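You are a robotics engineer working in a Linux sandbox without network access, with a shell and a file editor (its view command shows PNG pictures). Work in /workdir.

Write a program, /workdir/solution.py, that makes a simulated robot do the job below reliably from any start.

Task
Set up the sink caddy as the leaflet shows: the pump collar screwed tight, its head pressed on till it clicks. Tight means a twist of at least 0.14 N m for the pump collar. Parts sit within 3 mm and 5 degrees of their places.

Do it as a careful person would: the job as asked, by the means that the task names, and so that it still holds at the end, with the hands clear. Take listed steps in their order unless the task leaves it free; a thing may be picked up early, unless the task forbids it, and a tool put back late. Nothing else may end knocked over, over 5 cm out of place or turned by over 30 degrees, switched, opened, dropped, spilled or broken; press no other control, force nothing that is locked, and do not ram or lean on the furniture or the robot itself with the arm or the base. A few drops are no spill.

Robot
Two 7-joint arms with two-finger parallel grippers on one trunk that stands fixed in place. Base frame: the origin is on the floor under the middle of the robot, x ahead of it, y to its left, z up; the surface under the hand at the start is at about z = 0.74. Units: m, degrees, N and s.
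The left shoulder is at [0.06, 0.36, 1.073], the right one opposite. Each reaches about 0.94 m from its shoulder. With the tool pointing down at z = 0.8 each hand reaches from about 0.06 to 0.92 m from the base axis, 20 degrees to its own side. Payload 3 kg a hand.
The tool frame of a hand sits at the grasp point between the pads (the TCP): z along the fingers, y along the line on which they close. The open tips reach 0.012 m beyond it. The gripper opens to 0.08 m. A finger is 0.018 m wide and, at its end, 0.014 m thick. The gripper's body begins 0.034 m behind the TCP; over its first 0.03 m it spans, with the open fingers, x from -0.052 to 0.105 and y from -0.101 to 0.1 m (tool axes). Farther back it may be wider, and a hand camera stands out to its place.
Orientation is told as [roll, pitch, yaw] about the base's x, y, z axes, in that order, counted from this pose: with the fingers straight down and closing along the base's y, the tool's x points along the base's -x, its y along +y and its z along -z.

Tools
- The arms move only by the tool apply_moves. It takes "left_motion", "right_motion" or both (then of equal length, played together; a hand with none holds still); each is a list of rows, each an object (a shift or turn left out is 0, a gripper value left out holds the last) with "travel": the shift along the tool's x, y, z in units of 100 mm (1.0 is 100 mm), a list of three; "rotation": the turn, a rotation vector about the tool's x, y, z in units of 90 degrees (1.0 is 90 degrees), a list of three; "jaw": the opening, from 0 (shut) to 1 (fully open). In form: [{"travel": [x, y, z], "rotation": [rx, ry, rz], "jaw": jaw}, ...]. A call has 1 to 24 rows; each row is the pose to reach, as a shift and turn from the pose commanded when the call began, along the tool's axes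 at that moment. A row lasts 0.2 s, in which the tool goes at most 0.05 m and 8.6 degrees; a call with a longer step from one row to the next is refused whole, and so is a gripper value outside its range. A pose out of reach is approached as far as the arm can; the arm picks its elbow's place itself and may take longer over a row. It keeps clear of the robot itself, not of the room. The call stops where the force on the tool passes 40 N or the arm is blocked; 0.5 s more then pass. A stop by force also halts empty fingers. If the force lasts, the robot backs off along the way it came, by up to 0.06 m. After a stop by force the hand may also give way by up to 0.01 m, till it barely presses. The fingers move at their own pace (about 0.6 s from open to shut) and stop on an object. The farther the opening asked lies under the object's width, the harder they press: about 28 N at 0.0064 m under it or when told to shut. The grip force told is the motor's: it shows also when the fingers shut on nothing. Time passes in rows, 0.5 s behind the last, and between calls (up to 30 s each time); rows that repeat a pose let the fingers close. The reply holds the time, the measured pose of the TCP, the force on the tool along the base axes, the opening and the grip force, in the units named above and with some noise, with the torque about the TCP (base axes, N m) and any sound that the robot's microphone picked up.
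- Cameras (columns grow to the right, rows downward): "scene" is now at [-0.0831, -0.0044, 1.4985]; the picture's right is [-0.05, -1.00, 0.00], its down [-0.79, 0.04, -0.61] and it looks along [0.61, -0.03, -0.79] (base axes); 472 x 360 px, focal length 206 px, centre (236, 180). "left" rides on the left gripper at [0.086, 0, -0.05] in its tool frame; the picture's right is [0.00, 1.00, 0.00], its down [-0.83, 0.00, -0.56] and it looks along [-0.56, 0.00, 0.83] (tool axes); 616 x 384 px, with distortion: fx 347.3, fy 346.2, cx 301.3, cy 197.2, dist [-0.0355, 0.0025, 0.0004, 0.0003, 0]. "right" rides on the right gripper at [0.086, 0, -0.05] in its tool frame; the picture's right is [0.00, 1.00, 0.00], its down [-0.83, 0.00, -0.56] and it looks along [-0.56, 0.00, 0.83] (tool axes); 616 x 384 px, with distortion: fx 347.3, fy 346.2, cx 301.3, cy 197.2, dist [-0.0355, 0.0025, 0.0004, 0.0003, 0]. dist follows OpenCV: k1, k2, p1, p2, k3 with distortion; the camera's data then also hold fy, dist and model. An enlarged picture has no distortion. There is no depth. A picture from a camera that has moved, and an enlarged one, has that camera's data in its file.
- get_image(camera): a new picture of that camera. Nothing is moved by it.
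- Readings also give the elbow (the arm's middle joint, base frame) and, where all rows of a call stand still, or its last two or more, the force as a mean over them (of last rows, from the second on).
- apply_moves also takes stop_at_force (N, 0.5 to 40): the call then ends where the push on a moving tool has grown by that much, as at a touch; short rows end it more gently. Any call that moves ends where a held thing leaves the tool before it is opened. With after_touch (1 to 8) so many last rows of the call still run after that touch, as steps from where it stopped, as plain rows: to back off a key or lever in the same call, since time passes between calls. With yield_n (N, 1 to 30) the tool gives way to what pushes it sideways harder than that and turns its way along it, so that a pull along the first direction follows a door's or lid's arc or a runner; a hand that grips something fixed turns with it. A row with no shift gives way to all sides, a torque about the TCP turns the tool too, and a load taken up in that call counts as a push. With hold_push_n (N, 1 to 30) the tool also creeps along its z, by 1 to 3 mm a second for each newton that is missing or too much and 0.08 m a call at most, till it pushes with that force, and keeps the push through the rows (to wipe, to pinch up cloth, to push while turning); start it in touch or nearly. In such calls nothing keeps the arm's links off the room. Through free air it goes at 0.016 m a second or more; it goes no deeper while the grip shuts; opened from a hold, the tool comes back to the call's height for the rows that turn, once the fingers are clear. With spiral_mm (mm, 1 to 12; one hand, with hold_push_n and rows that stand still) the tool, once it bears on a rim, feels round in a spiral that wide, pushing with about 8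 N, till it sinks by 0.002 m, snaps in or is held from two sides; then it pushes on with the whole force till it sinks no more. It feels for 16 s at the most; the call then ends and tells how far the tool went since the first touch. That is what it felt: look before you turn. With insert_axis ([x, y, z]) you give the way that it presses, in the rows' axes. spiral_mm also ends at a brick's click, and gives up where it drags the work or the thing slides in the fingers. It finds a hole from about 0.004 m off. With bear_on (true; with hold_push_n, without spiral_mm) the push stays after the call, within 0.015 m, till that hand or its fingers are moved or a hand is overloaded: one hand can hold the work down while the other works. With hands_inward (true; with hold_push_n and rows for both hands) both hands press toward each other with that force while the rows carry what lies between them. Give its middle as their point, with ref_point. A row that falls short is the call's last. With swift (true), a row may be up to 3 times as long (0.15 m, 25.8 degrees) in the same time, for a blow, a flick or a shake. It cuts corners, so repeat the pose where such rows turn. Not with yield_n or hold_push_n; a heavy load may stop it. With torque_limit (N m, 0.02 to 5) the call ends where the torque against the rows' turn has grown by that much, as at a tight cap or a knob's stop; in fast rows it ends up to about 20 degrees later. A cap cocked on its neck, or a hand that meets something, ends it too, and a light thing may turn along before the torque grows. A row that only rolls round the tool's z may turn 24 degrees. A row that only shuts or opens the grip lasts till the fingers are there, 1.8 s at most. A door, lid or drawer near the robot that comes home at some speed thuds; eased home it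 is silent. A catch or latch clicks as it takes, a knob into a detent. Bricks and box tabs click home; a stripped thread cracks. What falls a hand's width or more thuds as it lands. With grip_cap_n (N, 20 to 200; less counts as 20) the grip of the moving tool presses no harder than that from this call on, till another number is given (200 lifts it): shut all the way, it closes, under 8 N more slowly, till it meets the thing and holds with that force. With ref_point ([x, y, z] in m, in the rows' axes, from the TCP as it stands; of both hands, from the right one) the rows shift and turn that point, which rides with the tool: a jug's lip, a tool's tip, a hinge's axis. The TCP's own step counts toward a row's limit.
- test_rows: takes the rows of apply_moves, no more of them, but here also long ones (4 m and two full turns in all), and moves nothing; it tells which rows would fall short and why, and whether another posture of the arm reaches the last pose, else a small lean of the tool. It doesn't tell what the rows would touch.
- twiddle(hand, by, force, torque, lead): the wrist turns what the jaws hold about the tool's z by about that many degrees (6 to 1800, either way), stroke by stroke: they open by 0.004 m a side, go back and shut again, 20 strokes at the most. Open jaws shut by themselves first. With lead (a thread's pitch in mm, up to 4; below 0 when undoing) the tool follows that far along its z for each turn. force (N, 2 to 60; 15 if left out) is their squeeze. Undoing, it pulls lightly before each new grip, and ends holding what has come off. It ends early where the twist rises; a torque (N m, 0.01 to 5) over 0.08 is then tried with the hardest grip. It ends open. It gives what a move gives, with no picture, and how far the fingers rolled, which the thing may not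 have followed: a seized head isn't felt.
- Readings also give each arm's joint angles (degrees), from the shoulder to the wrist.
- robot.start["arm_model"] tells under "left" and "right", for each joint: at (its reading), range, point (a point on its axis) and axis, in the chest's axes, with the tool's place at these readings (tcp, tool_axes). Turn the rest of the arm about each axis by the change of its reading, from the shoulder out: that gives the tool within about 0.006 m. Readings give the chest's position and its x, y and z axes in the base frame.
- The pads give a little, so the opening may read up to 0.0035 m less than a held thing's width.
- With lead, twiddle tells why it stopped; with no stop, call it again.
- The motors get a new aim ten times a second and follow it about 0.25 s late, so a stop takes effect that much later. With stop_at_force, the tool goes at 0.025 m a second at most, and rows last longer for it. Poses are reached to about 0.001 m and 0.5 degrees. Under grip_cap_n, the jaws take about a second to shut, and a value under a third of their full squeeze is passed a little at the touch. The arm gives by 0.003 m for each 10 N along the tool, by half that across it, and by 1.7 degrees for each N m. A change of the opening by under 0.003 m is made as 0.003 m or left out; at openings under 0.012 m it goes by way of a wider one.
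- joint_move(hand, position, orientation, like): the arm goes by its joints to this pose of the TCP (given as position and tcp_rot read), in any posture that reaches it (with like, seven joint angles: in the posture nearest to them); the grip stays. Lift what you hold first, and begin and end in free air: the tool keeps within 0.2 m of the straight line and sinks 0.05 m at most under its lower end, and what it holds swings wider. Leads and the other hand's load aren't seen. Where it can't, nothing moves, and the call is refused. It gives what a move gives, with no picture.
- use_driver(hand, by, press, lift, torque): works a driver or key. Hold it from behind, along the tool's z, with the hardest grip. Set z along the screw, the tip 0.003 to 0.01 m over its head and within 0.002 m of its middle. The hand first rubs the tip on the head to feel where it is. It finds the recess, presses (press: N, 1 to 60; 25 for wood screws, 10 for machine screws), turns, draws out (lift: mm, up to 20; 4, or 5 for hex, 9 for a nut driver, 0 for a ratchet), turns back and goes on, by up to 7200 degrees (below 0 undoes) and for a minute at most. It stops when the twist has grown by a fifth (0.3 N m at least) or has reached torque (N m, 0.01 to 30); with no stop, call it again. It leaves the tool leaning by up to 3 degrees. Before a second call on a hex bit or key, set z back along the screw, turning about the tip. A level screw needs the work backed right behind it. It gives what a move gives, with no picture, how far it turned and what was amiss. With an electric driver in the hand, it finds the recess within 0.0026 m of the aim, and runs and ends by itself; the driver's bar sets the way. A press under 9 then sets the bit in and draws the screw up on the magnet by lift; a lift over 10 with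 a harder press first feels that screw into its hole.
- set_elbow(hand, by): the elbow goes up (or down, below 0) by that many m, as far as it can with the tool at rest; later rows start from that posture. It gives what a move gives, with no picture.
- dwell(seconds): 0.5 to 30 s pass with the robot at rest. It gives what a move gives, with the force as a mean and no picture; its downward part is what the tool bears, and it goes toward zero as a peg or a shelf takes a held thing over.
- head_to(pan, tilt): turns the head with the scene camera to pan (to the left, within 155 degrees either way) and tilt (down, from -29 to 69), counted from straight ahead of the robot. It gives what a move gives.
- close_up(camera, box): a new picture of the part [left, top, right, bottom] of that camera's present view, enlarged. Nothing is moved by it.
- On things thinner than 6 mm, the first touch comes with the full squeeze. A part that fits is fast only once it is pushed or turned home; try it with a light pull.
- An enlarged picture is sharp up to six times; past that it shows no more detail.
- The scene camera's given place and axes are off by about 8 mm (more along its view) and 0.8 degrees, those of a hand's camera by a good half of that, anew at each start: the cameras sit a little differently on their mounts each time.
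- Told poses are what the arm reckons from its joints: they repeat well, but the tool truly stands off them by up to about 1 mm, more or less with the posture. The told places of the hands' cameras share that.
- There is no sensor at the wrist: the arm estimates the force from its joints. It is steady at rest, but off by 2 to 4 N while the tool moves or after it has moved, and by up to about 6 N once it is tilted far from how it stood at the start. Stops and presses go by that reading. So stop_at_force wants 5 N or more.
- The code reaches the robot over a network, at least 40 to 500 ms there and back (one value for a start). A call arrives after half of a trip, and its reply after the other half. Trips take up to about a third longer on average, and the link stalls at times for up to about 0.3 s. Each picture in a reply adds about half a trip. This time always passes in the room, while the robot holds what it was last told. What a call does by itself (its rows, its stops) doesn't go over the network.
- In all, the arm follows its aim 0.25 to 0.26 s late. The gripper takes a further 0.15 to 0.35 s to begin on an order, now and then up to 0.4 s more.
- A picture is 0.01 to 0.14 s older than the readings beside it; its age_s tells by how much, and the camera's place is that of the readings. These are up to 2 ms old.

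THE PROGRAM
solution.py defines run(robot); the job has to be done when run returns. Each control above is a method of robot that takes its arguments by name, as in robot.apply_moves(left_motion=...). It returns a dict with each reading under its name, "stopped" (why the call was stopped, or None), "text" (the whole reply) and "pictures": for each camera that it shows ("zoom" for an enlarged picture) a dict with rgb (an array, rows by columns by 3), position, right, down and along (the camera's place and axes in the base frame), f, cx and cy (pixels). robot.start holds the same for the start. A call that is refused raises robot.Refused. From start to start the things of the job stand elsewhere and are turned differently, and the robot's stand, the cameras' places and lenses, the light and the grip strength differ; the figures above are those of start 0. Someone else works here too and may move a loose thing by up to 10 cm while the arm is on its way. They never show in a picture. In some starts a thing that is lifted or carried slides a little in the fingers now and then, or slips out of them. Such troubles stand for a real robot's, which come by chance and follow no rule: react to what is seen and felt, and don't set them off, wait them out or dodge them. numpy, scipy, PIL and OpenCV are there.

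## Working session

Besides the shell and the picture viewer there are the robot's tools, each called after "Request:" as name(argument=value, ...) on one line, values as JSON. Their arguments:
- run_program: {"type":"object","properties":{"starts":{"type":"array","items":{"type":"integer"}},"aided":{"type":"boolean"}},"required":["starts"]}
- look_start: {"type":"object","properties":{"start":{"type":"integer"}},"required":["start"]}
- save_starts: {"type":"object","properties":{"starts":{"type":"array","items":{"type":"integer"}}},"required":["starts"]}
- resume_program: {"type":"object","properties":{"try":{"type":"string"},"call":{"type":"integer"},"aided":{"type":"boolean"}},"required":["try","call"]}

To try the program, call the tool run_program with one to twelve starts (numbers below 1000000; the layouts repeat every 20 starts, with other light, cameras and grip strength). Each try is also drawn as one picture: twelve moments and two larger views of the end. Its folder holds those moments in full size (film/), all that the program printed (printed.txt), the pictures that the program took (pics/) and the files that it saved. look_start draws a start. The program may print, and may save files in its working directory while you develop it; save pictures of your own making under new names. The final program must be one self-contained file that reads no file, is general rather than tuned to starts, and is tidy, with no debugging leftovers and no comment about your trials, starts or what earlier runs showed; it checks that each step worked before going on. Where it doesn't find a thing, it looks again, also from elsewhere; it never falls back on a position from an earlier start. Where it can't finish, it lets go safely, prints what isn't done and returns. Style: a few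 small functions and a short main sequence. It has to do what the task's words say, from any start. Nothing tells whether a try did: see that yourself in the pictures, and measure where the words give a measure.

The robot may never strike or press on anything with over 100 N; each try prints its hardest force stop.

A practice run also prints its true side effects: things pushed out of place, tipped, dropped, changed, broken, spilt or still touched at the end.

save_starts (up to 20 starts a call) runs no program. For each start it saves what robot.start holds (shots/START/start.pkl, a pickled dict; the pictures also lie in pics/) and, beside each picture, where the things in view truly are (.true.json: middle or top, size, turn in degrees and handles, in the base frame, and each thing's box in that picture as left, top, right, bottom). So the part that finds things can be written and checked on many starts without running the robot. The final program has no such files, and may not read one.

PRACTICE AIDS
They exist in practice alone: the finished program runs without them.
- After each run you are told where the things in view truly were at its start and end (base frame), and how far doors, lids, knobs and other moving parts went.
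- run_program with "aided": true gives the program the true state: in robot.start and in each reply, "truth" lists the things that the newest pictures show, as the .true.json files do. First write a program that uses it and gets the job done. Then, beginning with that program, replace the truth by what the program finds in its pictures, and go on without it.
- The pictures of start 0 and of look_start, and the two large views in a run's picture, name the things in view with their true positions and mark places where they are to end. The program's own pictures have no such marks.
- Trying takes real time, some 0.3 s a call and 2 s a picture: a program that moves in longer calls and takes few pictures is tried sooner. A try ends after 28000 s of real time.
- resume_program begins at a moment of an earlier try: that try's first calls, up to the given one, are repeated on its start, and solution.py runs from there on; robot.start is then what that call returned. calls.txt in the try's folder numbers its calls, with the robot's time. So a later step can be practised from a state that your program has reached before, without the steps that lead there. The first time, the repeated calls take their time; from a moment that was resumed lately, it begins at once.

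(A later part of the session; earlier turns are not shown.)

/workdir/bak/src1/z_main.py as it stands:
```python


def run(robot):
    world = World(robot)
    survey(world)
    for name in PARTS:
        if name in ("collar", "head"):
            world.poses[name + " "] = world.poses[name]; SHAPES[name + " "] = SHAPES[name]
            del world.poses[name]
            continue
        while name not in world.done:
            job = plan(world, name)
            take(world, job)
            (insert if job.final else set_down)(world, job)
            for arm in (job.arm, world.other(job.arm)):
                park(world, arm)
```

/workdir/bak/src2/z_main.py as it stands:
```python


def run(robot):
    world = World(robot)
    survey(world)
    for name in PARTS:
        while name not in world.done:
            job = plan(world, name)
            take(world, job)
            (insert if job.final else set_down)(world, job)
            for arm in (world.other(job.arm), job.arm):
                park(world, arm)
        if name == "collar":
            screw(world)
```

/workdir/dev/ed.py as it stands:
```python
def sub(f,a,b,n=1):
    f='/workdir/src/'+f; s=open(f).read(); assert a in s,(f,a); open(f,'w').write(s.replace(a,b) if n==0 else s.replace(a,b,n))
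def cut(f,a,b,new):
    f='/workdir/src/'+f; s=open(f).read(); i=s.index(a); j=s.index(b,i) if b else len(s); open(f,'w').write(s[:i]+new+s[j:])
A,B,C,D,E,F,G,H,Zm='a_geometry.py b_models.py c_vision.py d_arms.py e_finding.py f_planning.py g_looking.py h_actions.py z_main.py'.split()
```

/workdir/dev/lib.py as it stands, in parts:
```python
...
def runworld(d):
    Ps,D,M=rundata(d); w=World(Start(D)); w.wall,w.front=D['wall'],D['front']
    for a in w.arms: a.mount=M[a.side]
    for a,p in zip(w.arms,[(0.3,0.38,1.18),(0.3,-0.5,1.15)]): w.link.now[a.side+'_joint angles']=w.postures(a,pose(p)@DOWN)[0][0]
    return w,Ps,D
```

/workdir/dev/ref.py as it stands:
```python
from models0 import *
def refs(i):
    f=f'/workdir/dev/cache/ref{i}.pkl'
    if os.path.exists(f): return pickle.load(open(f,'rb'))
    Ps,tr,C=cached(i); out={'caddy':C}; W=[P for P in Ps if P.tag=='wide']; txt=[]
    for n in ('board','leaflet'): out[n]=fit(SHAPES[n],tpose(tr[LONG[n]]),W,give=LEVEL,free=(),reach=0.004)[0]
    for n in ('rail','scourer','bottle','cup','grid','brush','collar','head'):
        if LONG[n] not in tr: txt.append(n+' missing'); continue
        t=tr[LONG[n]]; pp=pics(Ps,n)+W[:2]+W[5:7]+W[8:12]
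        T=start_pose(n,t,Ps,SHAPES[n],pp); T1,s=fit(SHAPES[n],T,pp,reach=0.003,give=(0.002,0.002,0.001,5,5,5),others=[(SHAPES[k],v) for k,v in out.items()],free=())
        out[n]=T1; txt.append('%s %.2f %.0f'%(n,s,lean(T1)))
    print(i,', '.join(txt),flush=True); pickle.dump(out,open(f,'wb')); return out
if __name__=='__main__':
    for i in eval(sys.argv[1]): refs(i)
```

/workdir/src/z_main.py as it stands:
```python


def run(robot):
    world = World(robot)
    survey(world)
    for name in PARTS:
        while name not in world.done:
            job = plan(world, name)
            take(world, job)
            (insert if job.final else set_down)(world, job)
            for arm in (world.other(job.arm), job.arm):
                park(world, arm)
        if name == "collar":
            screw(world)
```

Request:
run_program(starts=[31,33,34,35,36,37,38,39], aided=true)

```text
start 31: the program ran to its end; ended at 103 s after 56 calls; force stops 0; side effects: none; picture: runs/016_start31/film.png
truly, at the start (base frame, m): sink caddy middle [0.564, -0.226, 0.757], turned -95.0 degrees; cloth rail middle [0.605, 0.23, 0.822], turned 0.0 degrees; drip grid middle [0.528, 0.325, 0.773], turned -131.0 degrees; pink scourer middle [0.505, 0.245, 0.797], turned -90.0 degrees; brush cup middle [0.413, 0.209, 0.759], turned -74.0 degrees; palm brush middle [0.664, 0.274, 0.778], turned -38.0 degrees; amber bottle middle [0.406, 0.082, 0.789], turned -8.0 degrees; pump collar middle [0.405, 0.282, 0.754], turned -109.0 degrees; pump head middle [0.442, -0.091, 0.751], turned 140.0 degrees; caddy parts board middle [0.535, 0.15, 0.789], turned -90.0 degrees; caddy leaflet middle [0.84, -0.103, 0.873], turned -99.0 degrees
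truly, at the end (base frame, m): sink caddy middle [0.564, -0.226, 0.757], turned -95.0 degrees; cloth rail middle [0.605, 0.23, 0.822], turned 0.0 degrees; drip grid middle [0.528, 0.325, 0.773], turned -131.0 degrees; pink scourer middle [0.505, 0.245, 0.797], turned -90.0 degrees; brush cup middle [0.413, 0.209, 0.759], turned -74.0 degrees; palm brush middle [0.664, 0.274, 0.778], turned -38.0 degrees; amber bottle middle [0.406, 0.082, 0.789], turned -8.0 degrees; pump collar middle [0.405, 0.282, 0.754], turned -109.0 degrees; pump head middle [0.442, -0.091, 0.751], turned 140.0 degrees

start 33: the program ran to its end; ended at 127 s after 56 calls; force stops 0; side effects: none; picture: runs/016_start33/film.png
truly, at the start (base frame, m): sink caddy middle [0.633, -0.174, 0.757], turned -89.0 degrees; cloth rail middle [0.655, 0.28, 0.822], turned 0.0 degrees; drip grid middle [0.574, 0.168, 0.773], turned -86.0 degrees; pink scourer middle [0.555, 0.295, 0.797], turned -90.0 degrees; brush cup middle [0.588, 0.446, 0.759], turned 64.0 degrees; palm brush middle [0.452, 0.093, 0.778], turned 170.0 degrees; amber bottle middle [0.399, 0.199, 0.765], turned 74.0 degrees; pump collar middle [0.479, -0.085, 0.756], turned -11.0 degrees; pump head middle [0.468, 0.269, 0.751], turned -23.0 degrees; caddy parts board middle [0.585, 0.2, 0.789], turned -90.0 degrees
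truly, at the end (base frame, m): sink caddy middle [0.633, -0.174, 0.757], turned -89.0 degrees; cloth rail middle [0.655, 0.28, 0.822], turned 0.0 degrees; drip grid middle [0.574, 0.168, 0.773], turned -86.0 degrees; pink scourer middle [0.555, 0.295, 0.797], turned -90.0 degrees; brush cup middle [0.588, 0.446, 0.759], turned 64.0 degrees; palm brush middle [0.452, 0.093, 0.778], turned 170.0 degrees; amber bottle middle [0.399, 0.199, 0.765], turned 74.0 degrees; pump collar middle [0.479, -0.085, 0.756], turned -11.0 degrees; pump head middle [0.468, 0.269, 0.751], turned -23.0 degrees

start 34: the program ran to its end; ended at 104 s after 56 calls; force stops 0; side effects: none; picture: runs/016_start34/film.png
truly, at the start (base frame, m): sink caddy middle [0.424, -0.173, 0.757], turned -94.0 degrees; cloth rail middle [0.515, 0.304, 0.822], turned 4.0 degrees; drip grid middle [0.468, 0.058, 0.773], turned 83.0 degrees; pink scourer middle [0.415, 0.312, 0.797], turned -86.0 degrees; brush cup middle [0.304, 0.203, 0.759], turned 23.0 degrees; palm brush middle [0.459, 0.126, 0.79], turned -104.0 degrees; amber bottle middle [0.579, 0.204, 0.789], turned -125.0 degrees; pump collar middle [0.312, -0.05, 0.756], turned -95.0 degrees; pump head middle [0.358, 0.128, 0.751], turned 14.0 degrees; caddy leaflet middle [0.746, -0.034, 0.873], turned -89.0 degrees; caddy parts board middle [0.451, 0.22, 0.789], turned -86.0 degrees
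truly, at the end (base frame, m): sink caddy middle [0.424, -0.173, 0.757], turned -94.0 degrees; cloth rail middle [0.515, 0.304, 0.822], turned 4.0 degrees; drip grid middle [0.468, 0.058, 0.773], turned 83.0 degrees; pink scourer middle [0.415, 0.312, 0.797], turned -86.0 degrees; brush cup middle [0.304, 0.203, 0.759], turned 23.0 degrees; palm brush middle [0.459, 0.126, 0.79], turned -104.0 degrees; amber bottle middle [0.579, 0.204, 0.789], turned -125.0 degrees; pump collar middle [0.312, -0.05, 0.756], turned -95.0 degrees; pump head middle [0.358, 0.128, 0.751], turned 14.0 degrees

start 35: the program ran to its end; ended at 115 s after 57 calls; force stops 0; side effects: none; picture: runs/016_start35/film.png
truly, at the start (base frame, m): sink caddy middle [0.547, -0.164, 0.757], turned -94.0 degrees; cloth rail middle [0.605, 0.28, 0.822], turned 0.0 degrees; drip grid middle [0.67, 0.333, 0.761], turned 90.0 degrees; pink scourer middle [0.505, 0.295, 0.797], turned -90.0 degrees; brush cup middle [0.653, 0.028, 0.759], turned 18.0 degrees; palm brush middle [0.519, 0.352, 0.79], turned -96.0 degrees; amber bottle middle [0.477, 0.12, 0.801], turned 2.0 degrees; pump collar middle [0.459, 0.502, 0.757], turned -63.0 degrees; pump head middle [0.668, 0.177, 0.751], turned 83.0 degrees; caddy parts board middle [0.535, 0.2, 0.789], turned -90.0 degrees; caddy leaflet middle [0.845, -0.05, 0.873], turned -100.0 degrees
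truly, at the end (base frame, m): sink caddy middle [0.547, -0.164, 0.757], turned -94.0 degrees; cloth rail middle [0.605, 0.28, 0.822], turned 0.0 degrees; drip grid middle [0.67, 0.333, 0.761], turned 90.0 degrees; pink scourer middle [0.505, 0.295, 0.797], turned -90.0 degrees; brush cup middle [0.653, 0.028, 0.759], turned 18.0 degrees; palm brush middle [0.519, 0.352, 0.79], turned -96.0 degrees; amber bottle middle [0.477, 0.12, 0.801], turned 2.0 degrees; pump collar middle [0.459, 0.502, 0.757], turned -63.0 degrees; pump head middle [0.668, 0.177, 0.751], turned 83.0 degrees

start 36: the program ran to its end; ended at 97 s after 56 calls; force stops 0; side effects: none; picture: runs/016_start36/film.png
truly, at the start (base frame, m): sink caddy middle [0.527, -0.215, 0.757], turned -80.0 degrees; cloth rail middle [0.555, 0.23, 0.822], turned 0.0 degrees; drip grid middle [0.605, 0.221, 0.761], turned 5.0 degrees; pink scourer middle [0.455, 0.245, 0.797], turned -90.0 degrees; brush cup middle [0.411, 0.166, 0.771], turned -64.0 degrees; palm brush middle [0.351, 0.245, 0.778], turned -17.0 degrees; amber bottle middle [0.602, 0.065, 0.796], turned -40.0 degrees; pump collar middle [0.349, 0.005, 0.756], turned -144.0 degrees; pump head middle [0.404, -0.122, 0.751], turned 16.0 degrees; caddy parts board middle [0.485, 0.15, 0.789], turned -90.0 degrees; caddy leaflet middle [0.798, -0.095, 0.873], turned -89.0 degrees
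truly, at the end (base frame, m): sink caddy middle [0.527, -0.215, 0.757], turned -80.0 degrees; cloth rail middle [0.555, 0.23, 0.822], turned 0.0 degrees; drip grid middle [0.605, 0.221, 0.761], turned 5.0 degrees; pink scourer middle [0.455, 0.245, 0.797], turned -90.0 degrees; brush cup middle [0.411, 0.166, 0.771], turned -64.0 degrees; palm brush middle [0.351, 0.245, 0.778], turned -17.0 degrees; amber bottle middle [0.602, 0.065, 0.796], turned -40.0 degrees; pump collar middle [0.349, 0.005, 0.756], turned -144.0 degrees; pump head middle [0.404, -0.122, 0.751], turned 16.0 degrees

start 37: the program ran to its end; ended at 132 s after 57 calls; force stops 0; side effects: none; picture: runs/016_start37/film.png
truly, at the start (base frame, m): sink caddy middle [0.606, -0.237, 0.757], turned -87.0 degrees; cloth rail middle [0.658, 0.244, 0.822], turned -3.0 degrees; drip grid middle [0.591, 0.396, 0.768], turned -148.0 degrees; pink scourer middle [0.559, 0.264, 0.797], turned -93.0 degrees; brush cup middle [0.497, 0.166, 0.771], turned -102.0 degrees; palm brush middle [0.493, 0.404, 0.778], turned -160.0 degrees; amber bottle middle [0.554, 0.083, 0.801], turned 100.0 degrees; pump collar middle [0.743, 0.108, 0.756], turned 104.0 degrees; pump head middle [0.744, 0.251, 0.751], turned 38.0 degrees; caddy parts board middle [0.584, 0.168, 0.789], turned -93.0 degrees; caddy leaflet middle [0.908, -0.094, 0.873], turned -84.0 degrees
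truly, at the end (base frame, m): sink caddy middle [0.606, -0.237, 0.757], turned -87.0 degrees; cloth rail middle [0.658, 0.244, 0.822], turned -3.0 degrees; drip grid middle [0.591, 0.396, 0.768], turned -148.0 degrees; pink scourer middle [0.559, 0.264, 0.797], turned -93.0 degrees; brush cup middle [0.497, 0.166, 0.771], turned -102.0 degrees; palm brush middle [0.493, 0.404, 0.778], turned -160.0 degrees; amber bottle middle [0.554, 0.083, 0.801], turned 100.0 degrees; pump collar middle [0.743, 0.108, 0.756], turned 104.0 degrees; pump head middle [0.744, 0.251, 0.751], turned 38.0 degrees

start 38: the program ran to its end; ended at 106 s after 56 calls; force stops 0; side effects: none; picture: runs/016_start38/film.png
truly, at the start (base frame, m): sink caddy middle [0.621, -0.229, 0.757], turned -87.0 degrees; cloth rail middle [0.655, 0.23, 0.822], turned 0.0 degrees; drip grid middle [0.482, 0.363, 0.767], turned -29.0 degrees; pink scourer middle [0.555, 0.245, 0.797], turned -90.0 degrees; brush cup middle [0.468, -0.056, 0.765], turned -25.0 degrees; palm brush middle [0.72, 0.305, 0.778], turned 154.0 degrees; amber bottle middle [0.738, -0.038, 0.789], turned 1.0 degrees; pump collar middle [0.548, 0.008, 0.767], turned 134.0 degrees; pump head middle [0.715, 0.162, 0.751], turned -100.0 degrees; caddy parts board middle [0.585, 0.15, 0.789], turned -90.0 degrees; caddy leaflet middle [0.914, -0.108, 0.873], turned -90.0 degrees
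truly, at the end (base frame, m): sink caddy middle [0.621, -0.229, 0.757], turned -87.0 degrees; cloth rail middle [0.655, 0.23, 0.822], turned 0.0 degrees; drip grid middle [0.482, 0.363, 0.767], turned -29.0 degrees; pink scourer middle [0.555, 0.245, 0.797], turned -90.0 degrees; brush cup middle [0.468, -0.056, 0.765], turned -25.0 degrees; palm brush middle [0.72, 0.305, 0.778], turned 154.0 degrees; amber bottle middle [0.738, -0.038, 0.789], turned 1.0 degrees; pump collar middle [0.548, 0.008, 0.767], turned 134.0 degrees; pump head middle [0.715, 0.162, 0.751], turned -100.0 degrees

start 39: the program ran to its end; ended at 105 s after 56 calls; force stops 0; side effects: none; picture: runs/016_start39/film.png
truly, at the start (base frame, m): sink caddy middle [0.628, -0.176, 0.757], turned -81.0 degrees; cloth rail middle [0.705, 0.28, 0.822], turned 0.0 degrees; drip grid middle [0.529, 0.422, 0.761], turned -28.0 degrees; pink scourer middle [0.605, 0.295, 0.797], turned -90.0 degrees; brush cup middle [0.503, 0.201, 0.759], turned 95.0 degrees; palm brush middle [0.792, 0.098, 0.762], turned -84.0 degrees; amber bottle middle [0.78, 0.333, 0.789], turned 100.0 degrees; pump collar middle [0.777, -0.04, 0.756], turned -38.0 degrees; pump head middle [0.554, 0.066, 0.763], turned 153.0 degrees; caddy parts board middle [0.635, 0.2, 0.789], turned -90.0 degrees; caddy leaflet middle [0.959, -0.009, 0.873], turned -95.0 degrees
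truly, at the end (base frame, m): sink caddy middle [0.628, -0.176, 0.757], turned -81.0 degrees; cloth rail middle [0.705, 0.28, 0.822], turned 0.0 degrees; drip grid middle [0.529, 0.422, 0.761], turned -28.0 degrees; pink scourer middle [0.605, 0.295, 0.797], turned -90.0 degrees; brush cup middle [0.503, 0.201, 0.759], turned 95.0 degrees; palm brush middle [0.792, 0.098, 0.762], turned -84.0 degrees; amber bottle middle [0.78, 0.333, 0.789], turned 100.0 degrees; pump collar middle [0.777, -0.04, 0.756], turned -38.0 degrees; pump head middle [0.554, 0.066, 0.763], turned 153.0 degrees
```

```bash
cd /workdir/dev && export OPENBLAS_NUM_THREADS=1
cat /tmp/synth.txt | cut -c1-200; cat > t35.py <<'E'
from ref import *
def srun(i): return os.path.basename(glob.glob(f'/workdir/runs/01[456]_start{i+20}')[0])
def sworld(i):
    w,Ps,D=runworld(srun(i)); Ps=Ps[:15]; R=refs(i); w.poses['caddy']=Ps[9].poses['caddy']; return w,Ps,R
if __name__=='__main__':
  for i in range(20):
    w,Ps,R=sworld(i); b=R['board'][:3,3]
    print(i,'front %.0f wall %.0f'%(1000*(w.front-b[0]),1000*(w.wall-b[1])),'caddy %.1f %.1f'%err('caddy',w.poses['caddy'],R['caddy']),open('/workdir/runs/%s/log.txt'%srun(i)).read().split()[-1],end=' | ')
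E
python3 t35.py
```

```text
0 ['cup r w54 15/15 r5.3 via0'] 11 76s
1 ['sco l w30 15/15 r6.2 via0', 'FAIL no way to bring the brush to its place'] 12 93s
2 ['cup r w54 0/0 r4.6'] 10 26s
3 ['FAIL no way to take the head'] 10 28s
4 [] 9 24s
5 [] 10 27s
6 [] 9 26s
7 [] 10 32s
8 ['bot r w50 17/17 r3.6 via90', 'FAIL no way to take the brush'] 11 67s
9 ['gri r w38 60/60 r3.5 via0'] 11 49s
10 [] 9 27s
11 ['bru r w30 30/60 r6.5'] 10 28s
12 ['cup r w54 30/30 r3.5 via0'] 10 30s
13 ['FAIL no way to bring the brush to its place'] 11 46s
14 ['FAIL no way to take the collar'] 10 42s
15 [] 11 50s
0 front -203 wall 415 caddy 0.4 0.1 584 | 1 front -207 wall 397 caddy 0.7 0.1 215 | 2 front -204 wall 413 caddy 0.8 0.1 631 | 3 front -204 wall 414 caddy 0.7 0.1 214 | 4 front -203 wall 416 caddy 1.0 0.1 215 | 5 front -204 wall 417 caddy 1.1 0.1 215 | 6 front -203 wall 416 caddy 0.4 0.1 214 | 7 front -204 wall 415 caddy 0.8 0.1 214 | 8 front -204 wall 414 caddy 0.5 0.2 583 | 9 front -204 wall 413 caddy 0.6 0.1 215 | 10 front -203 wall 415 caddy 0.4 0.3 215 | 11 front -204 wall 414 caddy 0.4 0.0 214 | 12 front -206 wall 411 caddy 1.1 0.1 606 | 13 front -206 wall 412 caddy 0.4 0.1 215 | 14 front -220 wall 398 caddy 1.0 0.1 214 | 15 front -204 wall 415 caddy 0.5 0.4 215 | 16 front -204 wall 412 caddy 0.4 0.3 214 | 17 front -203 wall 396 caddy 0.9 0.2 215 | 18 front -204 wall 415 caddy 1.0 0.0 214 | 19 front -204 wall 416 caddy 0.8 0.1 215 | 
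```

```bash
cd /workdir && ls -la . src dev 2>/dev/null | head -120 && cat build.sh && wc -l src/*.py && ps aux | grep python | head; cat /tmp/synth.txt | tail -40
```

```text
.:
total 404
drwxr-xr-x 10 agent agent   4096 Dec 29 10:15 .
drwxr-xr-x 22 root  root    4096 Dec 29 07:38 ..
drwxr-xr-x  2 agent agent   4096 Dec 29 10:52 __pycache__
drwxr-xr-x  4 agent agent   4096 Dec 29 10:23 bak
-rwxr-xr-x  1 agent agent    191 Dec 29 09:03 build.sh
drwxr-xr-x  3 agent agent   4096 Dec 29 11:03 dev
-rw-r--r--  1 agent agent 282193 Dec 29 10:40 m.png
drwxr-xr-x  2 agent agent   4096 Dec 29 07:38 pics
drwxr-xr-x 64 agent agent   4096 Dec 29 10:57 runs
drwxr-xr-x 22 agent agent   4096 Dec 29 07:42 shots
-rw-r--r--  1 agent agent  79456 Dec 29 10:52 solution.py
drwxr-xr-x  2 agent agent   4096 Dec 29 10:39 src
drwxr-xr-x  3 agent agent   4096 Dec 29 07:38 start0

dev:
total 22396
drwxr-xr-x  3 agent agent    4096 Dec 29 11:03 .
drwxr-xr-x 10 agent agent    4096 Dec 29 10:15 ..
-rw-r--r--  1 agent agent 3500978 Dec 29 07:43 all_scene.png
-rw-r--r--  1 agent agent    1649 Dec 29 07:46 basic.py
drwxr-xr-x  2 agent agent    4096 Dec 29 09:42 cache
-rw-r--r--  1 agent agent    2398 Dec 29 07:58 collect1.py
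-rw-r--r--  1 agent agent    2314 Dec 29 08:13 collect2.py
-rw-r--r--  1 agent agent     433 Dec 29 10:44 ed.py
-rw-r--r--  1 agent agent     161 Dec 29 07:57 fake.py
-rw-r--r--  1 agent agent    5227 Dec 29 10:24 hooks.py
-rw-r--r--  1 agent agent    2539 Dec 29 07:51 kin.py
-rw-r--r--  1 agent agent 3538074 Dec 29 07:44 leaf.png
-rw-r--r--  1 agent agent    6618 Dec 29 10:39 lib.py
-rw-r--r--  1 agent agent 2244851 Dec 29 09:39 m.png
-rw-r--r--  1 agent agent 2910077 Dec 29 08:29 m2.png
-rw-r--r--  1 agent agent  962937 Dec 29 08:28 m_board.png
-rw-r--r--  1 agent agent 1036023 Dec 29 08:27 m_bottle.png
-rw-r--r--  1 agent agent  952989 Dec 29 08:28 m_collar.png
-rw-r--r--  1 agent agent  957244 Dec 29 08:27 m_cup.png
-rw-r--r--  1 agent agent  981683 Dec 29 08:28 m_grid.png
-rw-r--r--  1 agent agent  991215 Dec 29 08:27 m_head.png
-rw-r--r--  1 agent agent  961503 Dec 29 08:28 m_rail.png
-rw-r--r--  1 agent agent  951411 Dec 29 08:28 m_scourer.png
-rw-r--r--  1 agent agent    3675 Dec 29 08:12 models0.py
-rw-r--r--  1 agent agent     803 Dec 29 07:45 mont.py
-rw-r--r--  1 agent agent    1003 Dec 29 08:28 o1.txt
-rw-r--r--  1 agent agent    1382 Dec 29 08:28 o2.txt
-rw-r--r--  1 agent agent 2726648 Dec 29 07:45 parts.png
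-rw-r--r--  1 agent agent     902 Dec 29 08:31 ref.py
-rw-r--r--  1 agent agent     570 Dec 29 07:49 t1.py
-rw-r--r--  1 agent agent     760 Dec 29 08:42 t10.py
-rw-r--r--  1 agent agent     921 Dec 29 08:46 t11.py
-rw-r--r--  1 agent agent     135 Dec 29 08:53 t12.py
-rw-r--r--  1 agent agent     894 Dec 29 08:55 t13.py
-rw-r--r--  1 agent agent     833 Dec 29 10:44 t14.py
-rw-r--r--  1 agent agent     693 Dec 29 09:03 t15.py
-rw-r--r--  1 agent agent     298 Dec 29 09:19 t16.py
-rw-r--r--  1 agent agent     836 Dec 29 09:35 t17.py
-rw-r--r--  1 agent agent     935 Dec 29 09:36 t18.py
-rw-r--r--  1 agent agent     468 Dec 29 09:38 t19.py
-rw-r--r--  1 agent agent    1270 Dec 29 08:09 t2.py
-rw-r--r--  1 agent agent    1093 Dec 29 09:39 t20.py
-rw-r--r--  1 agent agent     634 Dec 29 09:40 t21.py
-rw-r--r--  1 agent agent     345 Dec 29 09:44 t22.py
-rw-r--r--  1 agent agent    1783 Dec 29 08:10 t3.py
-rw-r--r--  1 agent agent     946 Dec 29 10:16 t30.py
-rw-r--r--  1 agent agent     739 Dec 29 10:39 t31.py
-rw-r--r--  1 agent agent     468 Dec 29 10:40 t32.py
-rw-r--r--  1 agent agent    1407 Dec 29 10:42 t33.py
-rw-r--r--  1 agent agent    1048 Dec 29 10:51 t34.py
-rw-r--r--  1 agent agent     522 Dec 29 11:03 t35.py
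-rw-r--r--  1 agent agent     709 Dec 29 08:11 t4.py
-rw-r--r--  1 agent agent     277 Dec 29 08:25 t5.py
-rw-r--r--  1 agent agent     776 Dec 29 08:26 t6.py
-rw-r--r--  1 agent agent    1393 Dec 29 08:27 t7.py
-rw-r--r--  1 agent agent     639 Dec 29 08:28 t8.py
-rw-r--r--  1 agent agent    1997 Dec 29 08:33 t9.py
-rw-r--r--  1 agent agent     965 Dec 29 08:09 tune.py
-rw-r--r--  1 agent agent    1241 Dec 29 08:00 util.py

src:
total 100
drwxr-xr-x  2 agent agent  4096 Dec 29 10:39 .
drwxr-xr-x 10 agent agent  4096 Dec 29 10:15 ..
-rw-r--r--  1 agent agent 12475 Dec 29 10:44 a_geometry.py
-rw-r--r--  1 agent agent  4017 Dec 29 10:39 b_models.py
-rw-r--r--  1 agent agent 13656 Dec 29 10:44 c_vision.py
-rw-r--r--  1 agent agent 14996 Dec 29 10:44 d_arms.py
-rw-r--r--  1 agent agent  5021 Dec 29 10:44 e_finding.py
-rw-r--r--  1 agent agent 11639 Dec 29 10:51 f_planning.py
-rw-r--r--  1 agent agent  6969 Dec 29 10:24 g_looking.py
-rw-r--r--  1 agent agent  4791 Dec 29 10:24 h_actions.py
-rw-r--r--  1 agent agent   390 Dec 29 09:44 z_main.py
#!/bin/sh
cd /workdir
if [ "$1" = final ]; then cat src/[a-z]_*.py > solution.py; else cat src/[a-y]_*.py ${1:-src/z_main.py} dev/hooks.py > solution.py; fi
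python3 -m py_compile solution.py
  256 src/a_geometry.py
   47 src/b_models.py
  252 src/c_vision.py
  287 src/d_arms.py
   89 src/e_finding.py
  211 src/f_planning.py
  137 src/g_looking.py
   99 src/h_actions.py
   14 src/z_main.py
 1392 total
agent     4722  0.0  0.0   4320  2696 ?        S    11:03   0:00 grep python
0 ['cup r w54 15/15 r5.3 via0'] 11 76s
1 ['sco l w30 15/15 r6.2 via0', 'FAIL no way to bring the brush to its place'] 12 93s
2 ['cup r w54 0/0 r4.6'] 10 26s
3 ['FAIL no way to take the head'] 10 28s
4 [] 9 24s
5 [] 10 27s
6 [] 9 26s
7 [] 10 32s
8 ['bot r w50 17/17 r3.6 via90', 'FAIL no way to take the brush'] 11 67s
9 ['gri r w38 60/60 r3.5 via0'] 11 49s
10 [] 9 27s
11 ['bru r w30 30/60 r6.5'] 10 28s
12 ['cup r w54 30/30 r3.5 via0'] 10 30s
13 ['FAIL no way to bring the brush to its place'] 11 46s
14 ['FAIL no way to take the collar'] 10 42s
15 [] 11 50s
16 ['FAIL no way to bring the cup to its place'] 9 32s
```

```bash
cd /workdir && cat src/a_geometry.py src/b_models.py
```

```text
"""Set up the sink caddy as its leaflet shows.

Every thing is a small solid model.  The models are found in the pictures by colour and outline, and the same models
serve to plan grasps and paths that touch nothing else.  Lengths are in metres (model sizes in mm), angles in degrees.
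"""
from collections import namedtuple

import cv2
import numpy as np
from numpy.linalg import inv, norm
from scipy.sparse.csgraph import dijkstra
from scipy.spatial.transform import Rotation

X, Y, Z = np.eye(3)
TABLE_Z = 0.74
RANDOM = np.random.default_rng(0)


class Trouble(Exception):
    """A step did not work."""


def in_batches(size, function, *stacks):
    """The function of the stacks, worked out for a few of their entries at a time."""
    return np.concatenate([function(*[stack[k:k + size] for stack in stacks]) for k in range(0, max(len(stacks[0]), 1), size)])


# ------------------------------------------------------------------ poses (4 x 4 matrices, or stacks of them)

def pose(place=(0, 0, 0), turn=(0, 0, 0)):
    """The pose with this place and this rotation vector."""
    place, turn = np.broadcast_arrays(np.array(place, float), np.array(turn, float))
    T = np.tile(np.eye(4), place.shape[:-1] + (1, 1))
    T[..., :3, :3] = Rotation.from_rotvec(np.radians(turn).reshape(-1, 3)).as_matrix().reshape(place.shape + (3,))
    T[..., :3, 3] = place
    return T


def turned(axis, angles):
    return pose(turn=np.multiply.outer(angles, axis))


def frame(place, z, y):
    """The pose at this place whose z axis is z and whose y axis is as near to y as can be."""
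    z = unit(z)
    x = unit(np.cross(y, z))
    T = pose(np.asarray(place) + 0 * x)
    T[..., :3, :3] = np.stack(np.broadcast_arrays(x, np.cross(z, x), z), -1)
    return T


def circle(count):
    angles = (np.arange(count) + 0.5) * 2 * np.pi / count
    return np.c_[np.cos(angles), np.sin(angles), 0 * angles]


def unit(v):
    return v / np.maximum(norm(v, axis=-1, keepdims=True), 1e-12)


def turn_of(T):
    R = T[..., :3, :3]
    return Rotation.from_matrix(R.reshape(-1, 3, 3)).as_rotvec(degrees=True).reshape(R.shape[:-1])


def carry(T, points):
    return points @ np.swapaxes(T[..., :3, :3], -1, -2) + T[..., None, :3, 3]


def every(*stacks):
    """All products of one pose from each stack."""
    out = np.eye(4)[None]
    for stack in stacks:
        out = (out[:, None] @ np.reshape(stack, (1, -1, 4, 4))).reshape(-1, 4, 4)
    return out


def between(A, B, shares):
    """Poses on the straight way from A to B."""
    step = inv(A) @ B
    return A @ pose(np.outer(shares, step[:3, 3]), np.outer(shares, turn_of(step)))


def gap(A, B):
    """Distance and angle between two poses."""
    step = inv(A) @ B
    return norm(step[..., :3, 3], axis=-1), norm(turn_of(step), axis=-1)


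def lean(T):
    return np.degrees(np.arccos(np.clip(T[..., 2, 2], -1, 1)))


# ------------------------------------------------------------------ solid models

# Colours as log(red / green), log(green / blue) and log brightness, less the table's, and the tolerances of these.
COLOURS = {"white": (-0.11, -0.22, 0.1, 0.06, 0.08, 0.45), "black": (-0.05, -0.2, -1.3, 0.15, 0.2, 0.45),
           "slate": (-0.14, -0.28, -0.75, 0.06, 0.08, 0.5), "steel": (-0.12, -0.24, -0.1, 0.07, 0.1, 0.6),
           "amber": (0.42, 0.38, -0.85, 0.15, 0.25, 0.5), "pink": (0.42, -0.11, -0.35, 0.12, 0.1, 0.5),
           "maroon": (0.42, -0.17, -0.95, 0.15, 0.1, 0.45), "walnut": (0.11, -0.05, -0.6, 0.07, 0.1, 0.35),
           "wood": (0.09, 0.15, -0.35, 0.06, 0.11, 0.45), "bristle": (-0.03, 0.05, -0.3, 0.05, 0.08, 0.5),
           "paper": (-0.11, -0.24, 0.05, 0.06, 0.08, 0.4), "chrome": (0, 0, -0.5, 0.15, 0.25, 0.6),
           "table": (0, 0, 0, 0.05, 0.07, 0.45), None: (9, 9, 9, 1, 1, 1)}
VIEWS = np.array([(np.sqrt(1 - z * z) * np.cos(2.4 * k), np.sqrt(1 - z * z) * np.sin(2.4 * k), z)
                  for k, z in enumerate(np.linspace(-1, 1, 150))], np.float32)


def box(low, high, colour=None, bevel=0.0, at=np.eye(4)):
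    low, high = np.array([low, high]) / 1000
    return dict(T=at @ pose((low + high) / 2), half=(high - low) / 2, slope=0.0, round=False,
                bevel=bevel / 1000, colour=colour)


def rod(a, b, radius, colour=None, bevel=0.0, end_radius=None):
    """A cylinder or cone from a to b; a bare number stands for that height on the z axis."""
    a, b = [np.array(p if np.ndim(p) else (0, 0, p)) / 1000 for p in (a, b)]
    ra, rb, length = radius / 1000, (end_radius or radius) / 1000, norm(b - a)
    return dict(T=frame((a + b) / 2, b - a, (0.3, 0.8, 0.5)), half=np.array([ra + rb, ra + rb, length]) / 2,
                slope=(rb - ra) / length, round=True, bevel=bevel / 1000, colour=colour)


def lathe(profile, colour):
    """Cones along the z axis through these (height, radius) points."""
    return [rod(z0, z1, r0, colour, end_radius=r1) for (z0, r0), (z1, r1) in zip(profile, profile[1:])]


class Shape:
    """Boxes and rods joined, less the cuts, which are open upward.  Pieces without a colour have no outline."""

    def __init__(self, solids, cuts=()):
        self.pieces, self.solids = list(solids) + list(cuts), len(solids)
        T, half, self.slope, self.round, self.bevel = [
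            np.array([p[key] for p in self.pieces], np.float32) for key in ("T", "half", "slope", "round", "bevel")]
        self.into, self.core = inv(T)[:, :3].transpose(1, 0, 2), (half - self.bevel[:, None]).T
        corners = carry(T, half[:, None] * (np.indices((2, 2, 2)).reshape(3, -1).T * 2 - 1))[:self.solids]
        self.low, self.high = corners.min((0, 1)), corners.max((0, 1))
        self.middle, self.radius = (self.low + self.high) / 2, norm(self.high - self.low) / 2
        self.memo = {}

    def piece_distances(self, points):
        local = self.into[..., :3] @ points.reshape(-1, 3).T.astype(np.float32) + self.into[..., 3:]
        q = np.abs(local) - self.core[..., None]
        k = self.round > 0
        radii = self.core[0, k, None] + self.slope[k, None] * np.clip(local[2, k], -self.core[2, k, None], self.core[2, k, None])
        q[0, k] = np.hypot(local[0, k], local[1, k]) - radii
        q[1, k] = -1
        q[2, self.solids:] = -local[2, self.solids:] - self.core[2, self.solids:, None]
        return np.sqrt((np.maximum(q, 0) ** 2).sum(0)) + np.minimum(q.max(0), 0) - self.bevel[:, None]

    def distance(self, points):
        """Signed distance of points from the surface."""
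        def of(some):
            d = self.piece_distances(some)
            return np.maximum(d[:self.solids].min(0), -d[self.solids:].min(0, initial=1))
        return in_batches(20000, of, points.reshape(-1, 3)).reshape(points.shape[:-1])

    def normals(self, points):
        return unit(np.stack([self.distance(points + e) - self.distance(points - e) for e in np.eye(3) * 2e-4], -1))

    def surface(self, step):
        """Points all over the surface, about a step apart."""
        if step not in self.memo:
            axes = [np.linspace(a - 0.6 * step, b + 0.6 * step, int((b - a) / step) + 3) for a, b in zip(self.low, self.high)]
            points = np.stack(np.meshgrid(*axes), -1).reshape(-1, 3)
            points = points[np.abs(self.distance(points) - 0.45 * step) < 0.6 * step]
            for _ in range(4):
                points = points - self.normals(points) * self.distance(points)[:, None]
            self.memo[step] = points[np.abs(self.distance(points)) < 5e-4].astype(np.float32)
        return self.memo[step]

    def skeleton(self):
        """Points, tangents and radii of the lines round which the outline can run."""
        if "skeleton" not in self.memo:
            step, lines = max(0.0015, self.radius / 50), []
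            for piece in filter(lambda piece: piece["colour"], self.pieces):
                T, bevel = piece["T"], piece["bevel"]
                for points, tangents, radii in piece_lines(piece["half"] - bevel, piece["slope"], piece["round"], step):
                    lines.append(np.c_[carry(T, points), (tangents + 0 * points) @ T[:3, :3].T, radii + bevel + 0 * points[:, 0]])
            lines = np.vstack(lines)
            ring = carry(frame(lines[:, :3], lines[:, 3:6], (0.3, 0.8, 0.5)), circle(24) * 5e-4)
            inside = (self.distance(ring) < 0).mean(1)
            self.memo["skeleton"] = lines[(lines[:, 6] > 0) | (np.abs(inside - 0.5) > 0.07) & (np.abs(inside - 0.5) < 0.45)]
        lines = self.memo["skeleton"]
        return lines[:, :3], lines[:, 3:6], lines[:, 6:]

    def in_line(self, points, eye):
        """Whether the shape comes near any line from a point to the eye."""
        rays = unit(eye - points)
        return (norm(np.cross(self.middle - points, rays), axis=1) < self.radius).any()

    def blocks(self, points, eye, depth=2e-4):
        """Whether the shape stands between each point and the eye."""
        rays = unit(eye - points)
        middle = ((self.middle - points) * rays).sum(1)
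        first = np.maximum(middle - self.radius, 0.001)
        last = np.minimum(middle + self.radius, norm(eye - points, axis=1))
        near = (last > first) & (norm(points + middle[:, None] * rays - self.middle, axis=1) < self.radius)
        along = first[near, None] + (last - first)[near, None] * np.linspace(0, 1, 28) ** 2
        hit = np.zeros(len(points), bool)
        hit[near] = self.distance(points[near, None] + along[..., None] * rays[near, None]).min(1, initial=1) < -depth
        return hit

    def outline(self, eye):
        """Points and tangents of the edges and the silhouette that are seen from the eye."""
        points, tangents, radii = self.skeleton()
        out, thick = unit(np.cross(tangents, eye - points)) * radii, radii[:, 0] > 0
        points, tangents = np.r_[points + out, (points - out)[thick]], np.r_[tangents, tangents[thick]]
        keep = (np.abs(self.distance(points)) < 2e-4) & (norm(np.cross(tangents, unit(eye - points)), axis=1) > 0.3)
        points, tangents = points[keep], tangents[keep]
        keep = ~self.blocks(points, eye)
        return points[keep], tangents[keep]

    def hulls(self):
        """For each solid piece, but for a slab that others may lie on, points that enclose it."""
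        corners = np.indices((2, 2, 2)).reshape(3, -1).T * 2 - 1
        rims = np.r_[circle(12) + Z, circle(12) - Z]
        return [carry(p["T"], (rims if p["round"] else corners) * (p["half"] + 0.001))
                for p in self.pieces[:self.solids] if p["colour"] != "walnut"]

    def skin(self):
        """Points of the surface in no order, each with its colour, that colour's tolerance and its normal."""
        if "skin" not in self.memo:
            points = RANDOM.permutation(self.surface(max(0.0015, self.radius / 25)))
            colours = [COLOURS[self.pieces[k]["colour"]] for k in np.abs(self.piece_distances(points)).argmin(0)]
            self.memo["skin"] = np.c_[points, colours, self.normals(points)]
        return self.memo["skin"]

    def templates(self, views):
        """A table with, at least for these VIEWS, samples of the outline (point, tangent) and of the skin."""
        table, skin = self.memo.setdefault("templates", np.zeros((len(VIEWS), 96, 15), np.float32)), self.skin()
        for view in np.unique(views[table[views, 0, -1] == 0]):
            eye = self.middle + 0.45 * VIEWS[view]
            outline = np.hstack(self.outline(eye))
            facing = skin[skin[:, 9:] @ VIEWS[view] > RANDOM.uniform(0.2, 1, len(skin))][:250]
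            facing = facing[~self.blocks(facing[:, :3], eye), :9]
            table[view] = np.c_[np.resize(RANDOM.permutation(outline), (96, 6)), np.resize(facing, (96, 9))] + 1e-9
        return table


def piece_lines(core, slope, is_round, step):
    """The edges of a box, or the rims and the axis of a rod, as (points, tangents, radii)."""
    def span(half):
        count = int(2 * half / step)
        return (np.arange(count) + 0.5) / max(count, 1) * 2 * half - half

    if is_round:
        yield np.outer(span(core[2]), Z), Z, core[0] + slope * span(core[2])
        for z in (-core[2], core[2]):
            radius = core[0] + slope * z
            spokes = circle(int(2 * np.pi * radius / step) + 6)
            yield spokes * radius + z * Z, np.cross(Z, spokes), 0.0
    else:
        for axis in range(3):
            for signs in ((0, 1, 1), (0, 1, -1), (0, -1, 1), (0, -1, -1)):
                yield np.outer(span(core[axis]), np.eye(3)[axis]) + core * np.roll(signs, axis), np.eye(3)[axis], 0.0



# ------------------------------------------------------------------ the things (origins at the bottom middle)

PALM = Shape([box((-20, -102, -70), (20, 102, -34), bevel=3), box((-26, -103, -125), (26, 103, -60), bevel=5),
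              box((-53, -17, -80), (-20, 17, -43)), box((71, -14, -81), (109, 14, -46), bevel=8),
              rod((25, 0, -93), (85, 0, -68), 8), rod(-150, -100, 45), box((-40, -89, -150), (40, 89, -107), bevel=10)])
FINGER = Shape([box((-9, 0, -8), (9, 14.5, 12)), box((-10, 5, -22), (10, 21, -8)), box((-11, 10, -36), (11, 26, -20))])

TIPS = Shape([box((8, 49.5 * side - 2.25 + 2.25 * side, -6), (9, 49.5 * side + 2.25 + 2.25 * side, 9.5), "white") for side in (-1, 1)]
             + [box((7, 44 * side - 5.5, -6), (8, 44 * side + 5.5, 9.5), "black") for side in (-1, 1)])

SHEET = pose((0, -0.0965, 0), (-30, 0, 0))
RAIL_PATH = [(x * side, 0, z) for side in (-1, 1) for x, z in ((90, 0), (90, 116), (87.3, 126), (80, 133.3), (70, 136))[::-side]]
SHAPES = {
    "mast": Shape([rod((-120, 0, 700), (-120, 0, 1450), 45), rod((-110, 0, 1400), (-110, 0, 1600), 100)]),
    "unseen low": Shape([box((250, -800, 740), (1200, 700, 890))]),
    "unseen high": Shape([box((700, -400, 740), (1200, 300, 1010))]),
    "leaflet": Shape([box((-210, 0, 0), (210, 2, 306), "paper", at=SHEET), box((-208, -20, 0), (208, 95, 110)),
                      box((-208, 2, 0), (208, 30, 300), at=SHEET), box((-208, 30, 0), (208, 95, 250))]),
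    "board": Shape([box((-200, -90, 0), (200, 90, 12), "walnut", 1), rod((60, 30, 12), (60, 30, 98), 11.5, "wood")]
                   + [box((x - 12, 58, 12), (x + 12, 82, 31), "wood") for x in (-170, 10)], [rod((60, 30, 80), (60, 30, 98), 8, "black")]),
    "caddy": Shape([box((-125, -65, 0), (125, 65, 34), "slate")],
                   [box((-106, -37, 14), (-54, 15, 34), "slate"), box((-20.3, -56.3, 14), (20.3, 34.3, 34), "slate"),
                    rod((80, -11, 14), (80, -11, 34), 28, "slate")] + [rod((x, 50, 14), (x, 50, 34), 4.55, "slate") for x in (-90, 90)]),
    "bottle": Shape([box((-25, -25, 0), (25, 25, 85), "amber", 4), rod(84, 99, 12, "amber")], [rod(85, 99, 8.7, "black")]),
    "collar": Shape(lathe([(-70.8, 3.1), (-18, 3.1), (-10.3, 7), (1, 7)], "white")
                    + [rod(0, 17.5, 16.5, "black"), rod(17, 29.5, 6.8, "black"), rod(29, 40.2, 4, "black")]),
    "head": Shape([rod(0, 20.5, 12.4, "chrome"), rod(20.5, 22, 12.4, "steel", end_radius=11), box((-3.8, -42.3, 13), (3.8, -10, 20.3), "steel", 1.3)]),
    "grid": Shape([box((-19, -44, 0), (19, 44, 5), "white")] + [box((-19, y - 1.5, 0), (19, y + 1.5, 42), "white") for y in (-42.5, 42.5)],
                  [box((-12, y - 2, 1), (12, y + 2, 5), "black") for y in range(-30, 31, 12)]),
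    "scourer": Shape([box((-15, -34, 0), (7.5, 34, 90), "pink", 2.3), box((7.5, -34, 0), (15, 34, 90), "maroon", 2.3)]),
    "cup": Shape([rod(0, 38, 27, "white")], [rod(5, 38, 23.8, "white")]),
    "brush": Shape(lathe([(0, 21.5), (28, 19.5)], "bristle")
                   + lathe([(28, 20), (31, 21.2), (38, 21.3), (43, 11), (56, 15), (68, 14.8), (76, 8.7)], "wood")),
    "rail": Shape([rod(a, b, 4, "chrome") for a, b in zip(RAIL_PATH, RAIL_PATH[1:])]),
}

STANDING, ON_SIDE, UPENDED = [(0, 0, 0)], [(90, 0, 0), (-90, 0, 0), (0, 90, 0), (0, -90, 0)], [(180, 0, 0)]
FURNITURE, UNSEEN = ("caddy", "board", "leaflet"), ("unseen low", "unseen high")

# The colour by which each thing is sought, and the ways it may rest (as rotation vectors; the likelier, the more often).
SOUGHT = {"caddy": ("slate", STANDING), "board": ("walnut", STANDING), "leaflet": ("paper", STANDING),
          "scourer": ("pink", 3 * STANDING + ON_SIDE), "bottle": ("amber", STANDING + ON_SIDE[:1]),
          "cup": ("white", 3 * STANDING + ON_SIDE[:1] + UPENDED), "grid": ("white", 8 * STANDING + ON_SIDE + UPENDED),
          "brush": ("wood", STANDING + ON_SIDE[:1]), "collar": ("black", ON_SIDE[:1]),
          "head": ("steel", 8 * STANDING + ON_SIDE[2:] + UPENDED), "rail": ("chrome", ON_SIDE[:1])}
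```

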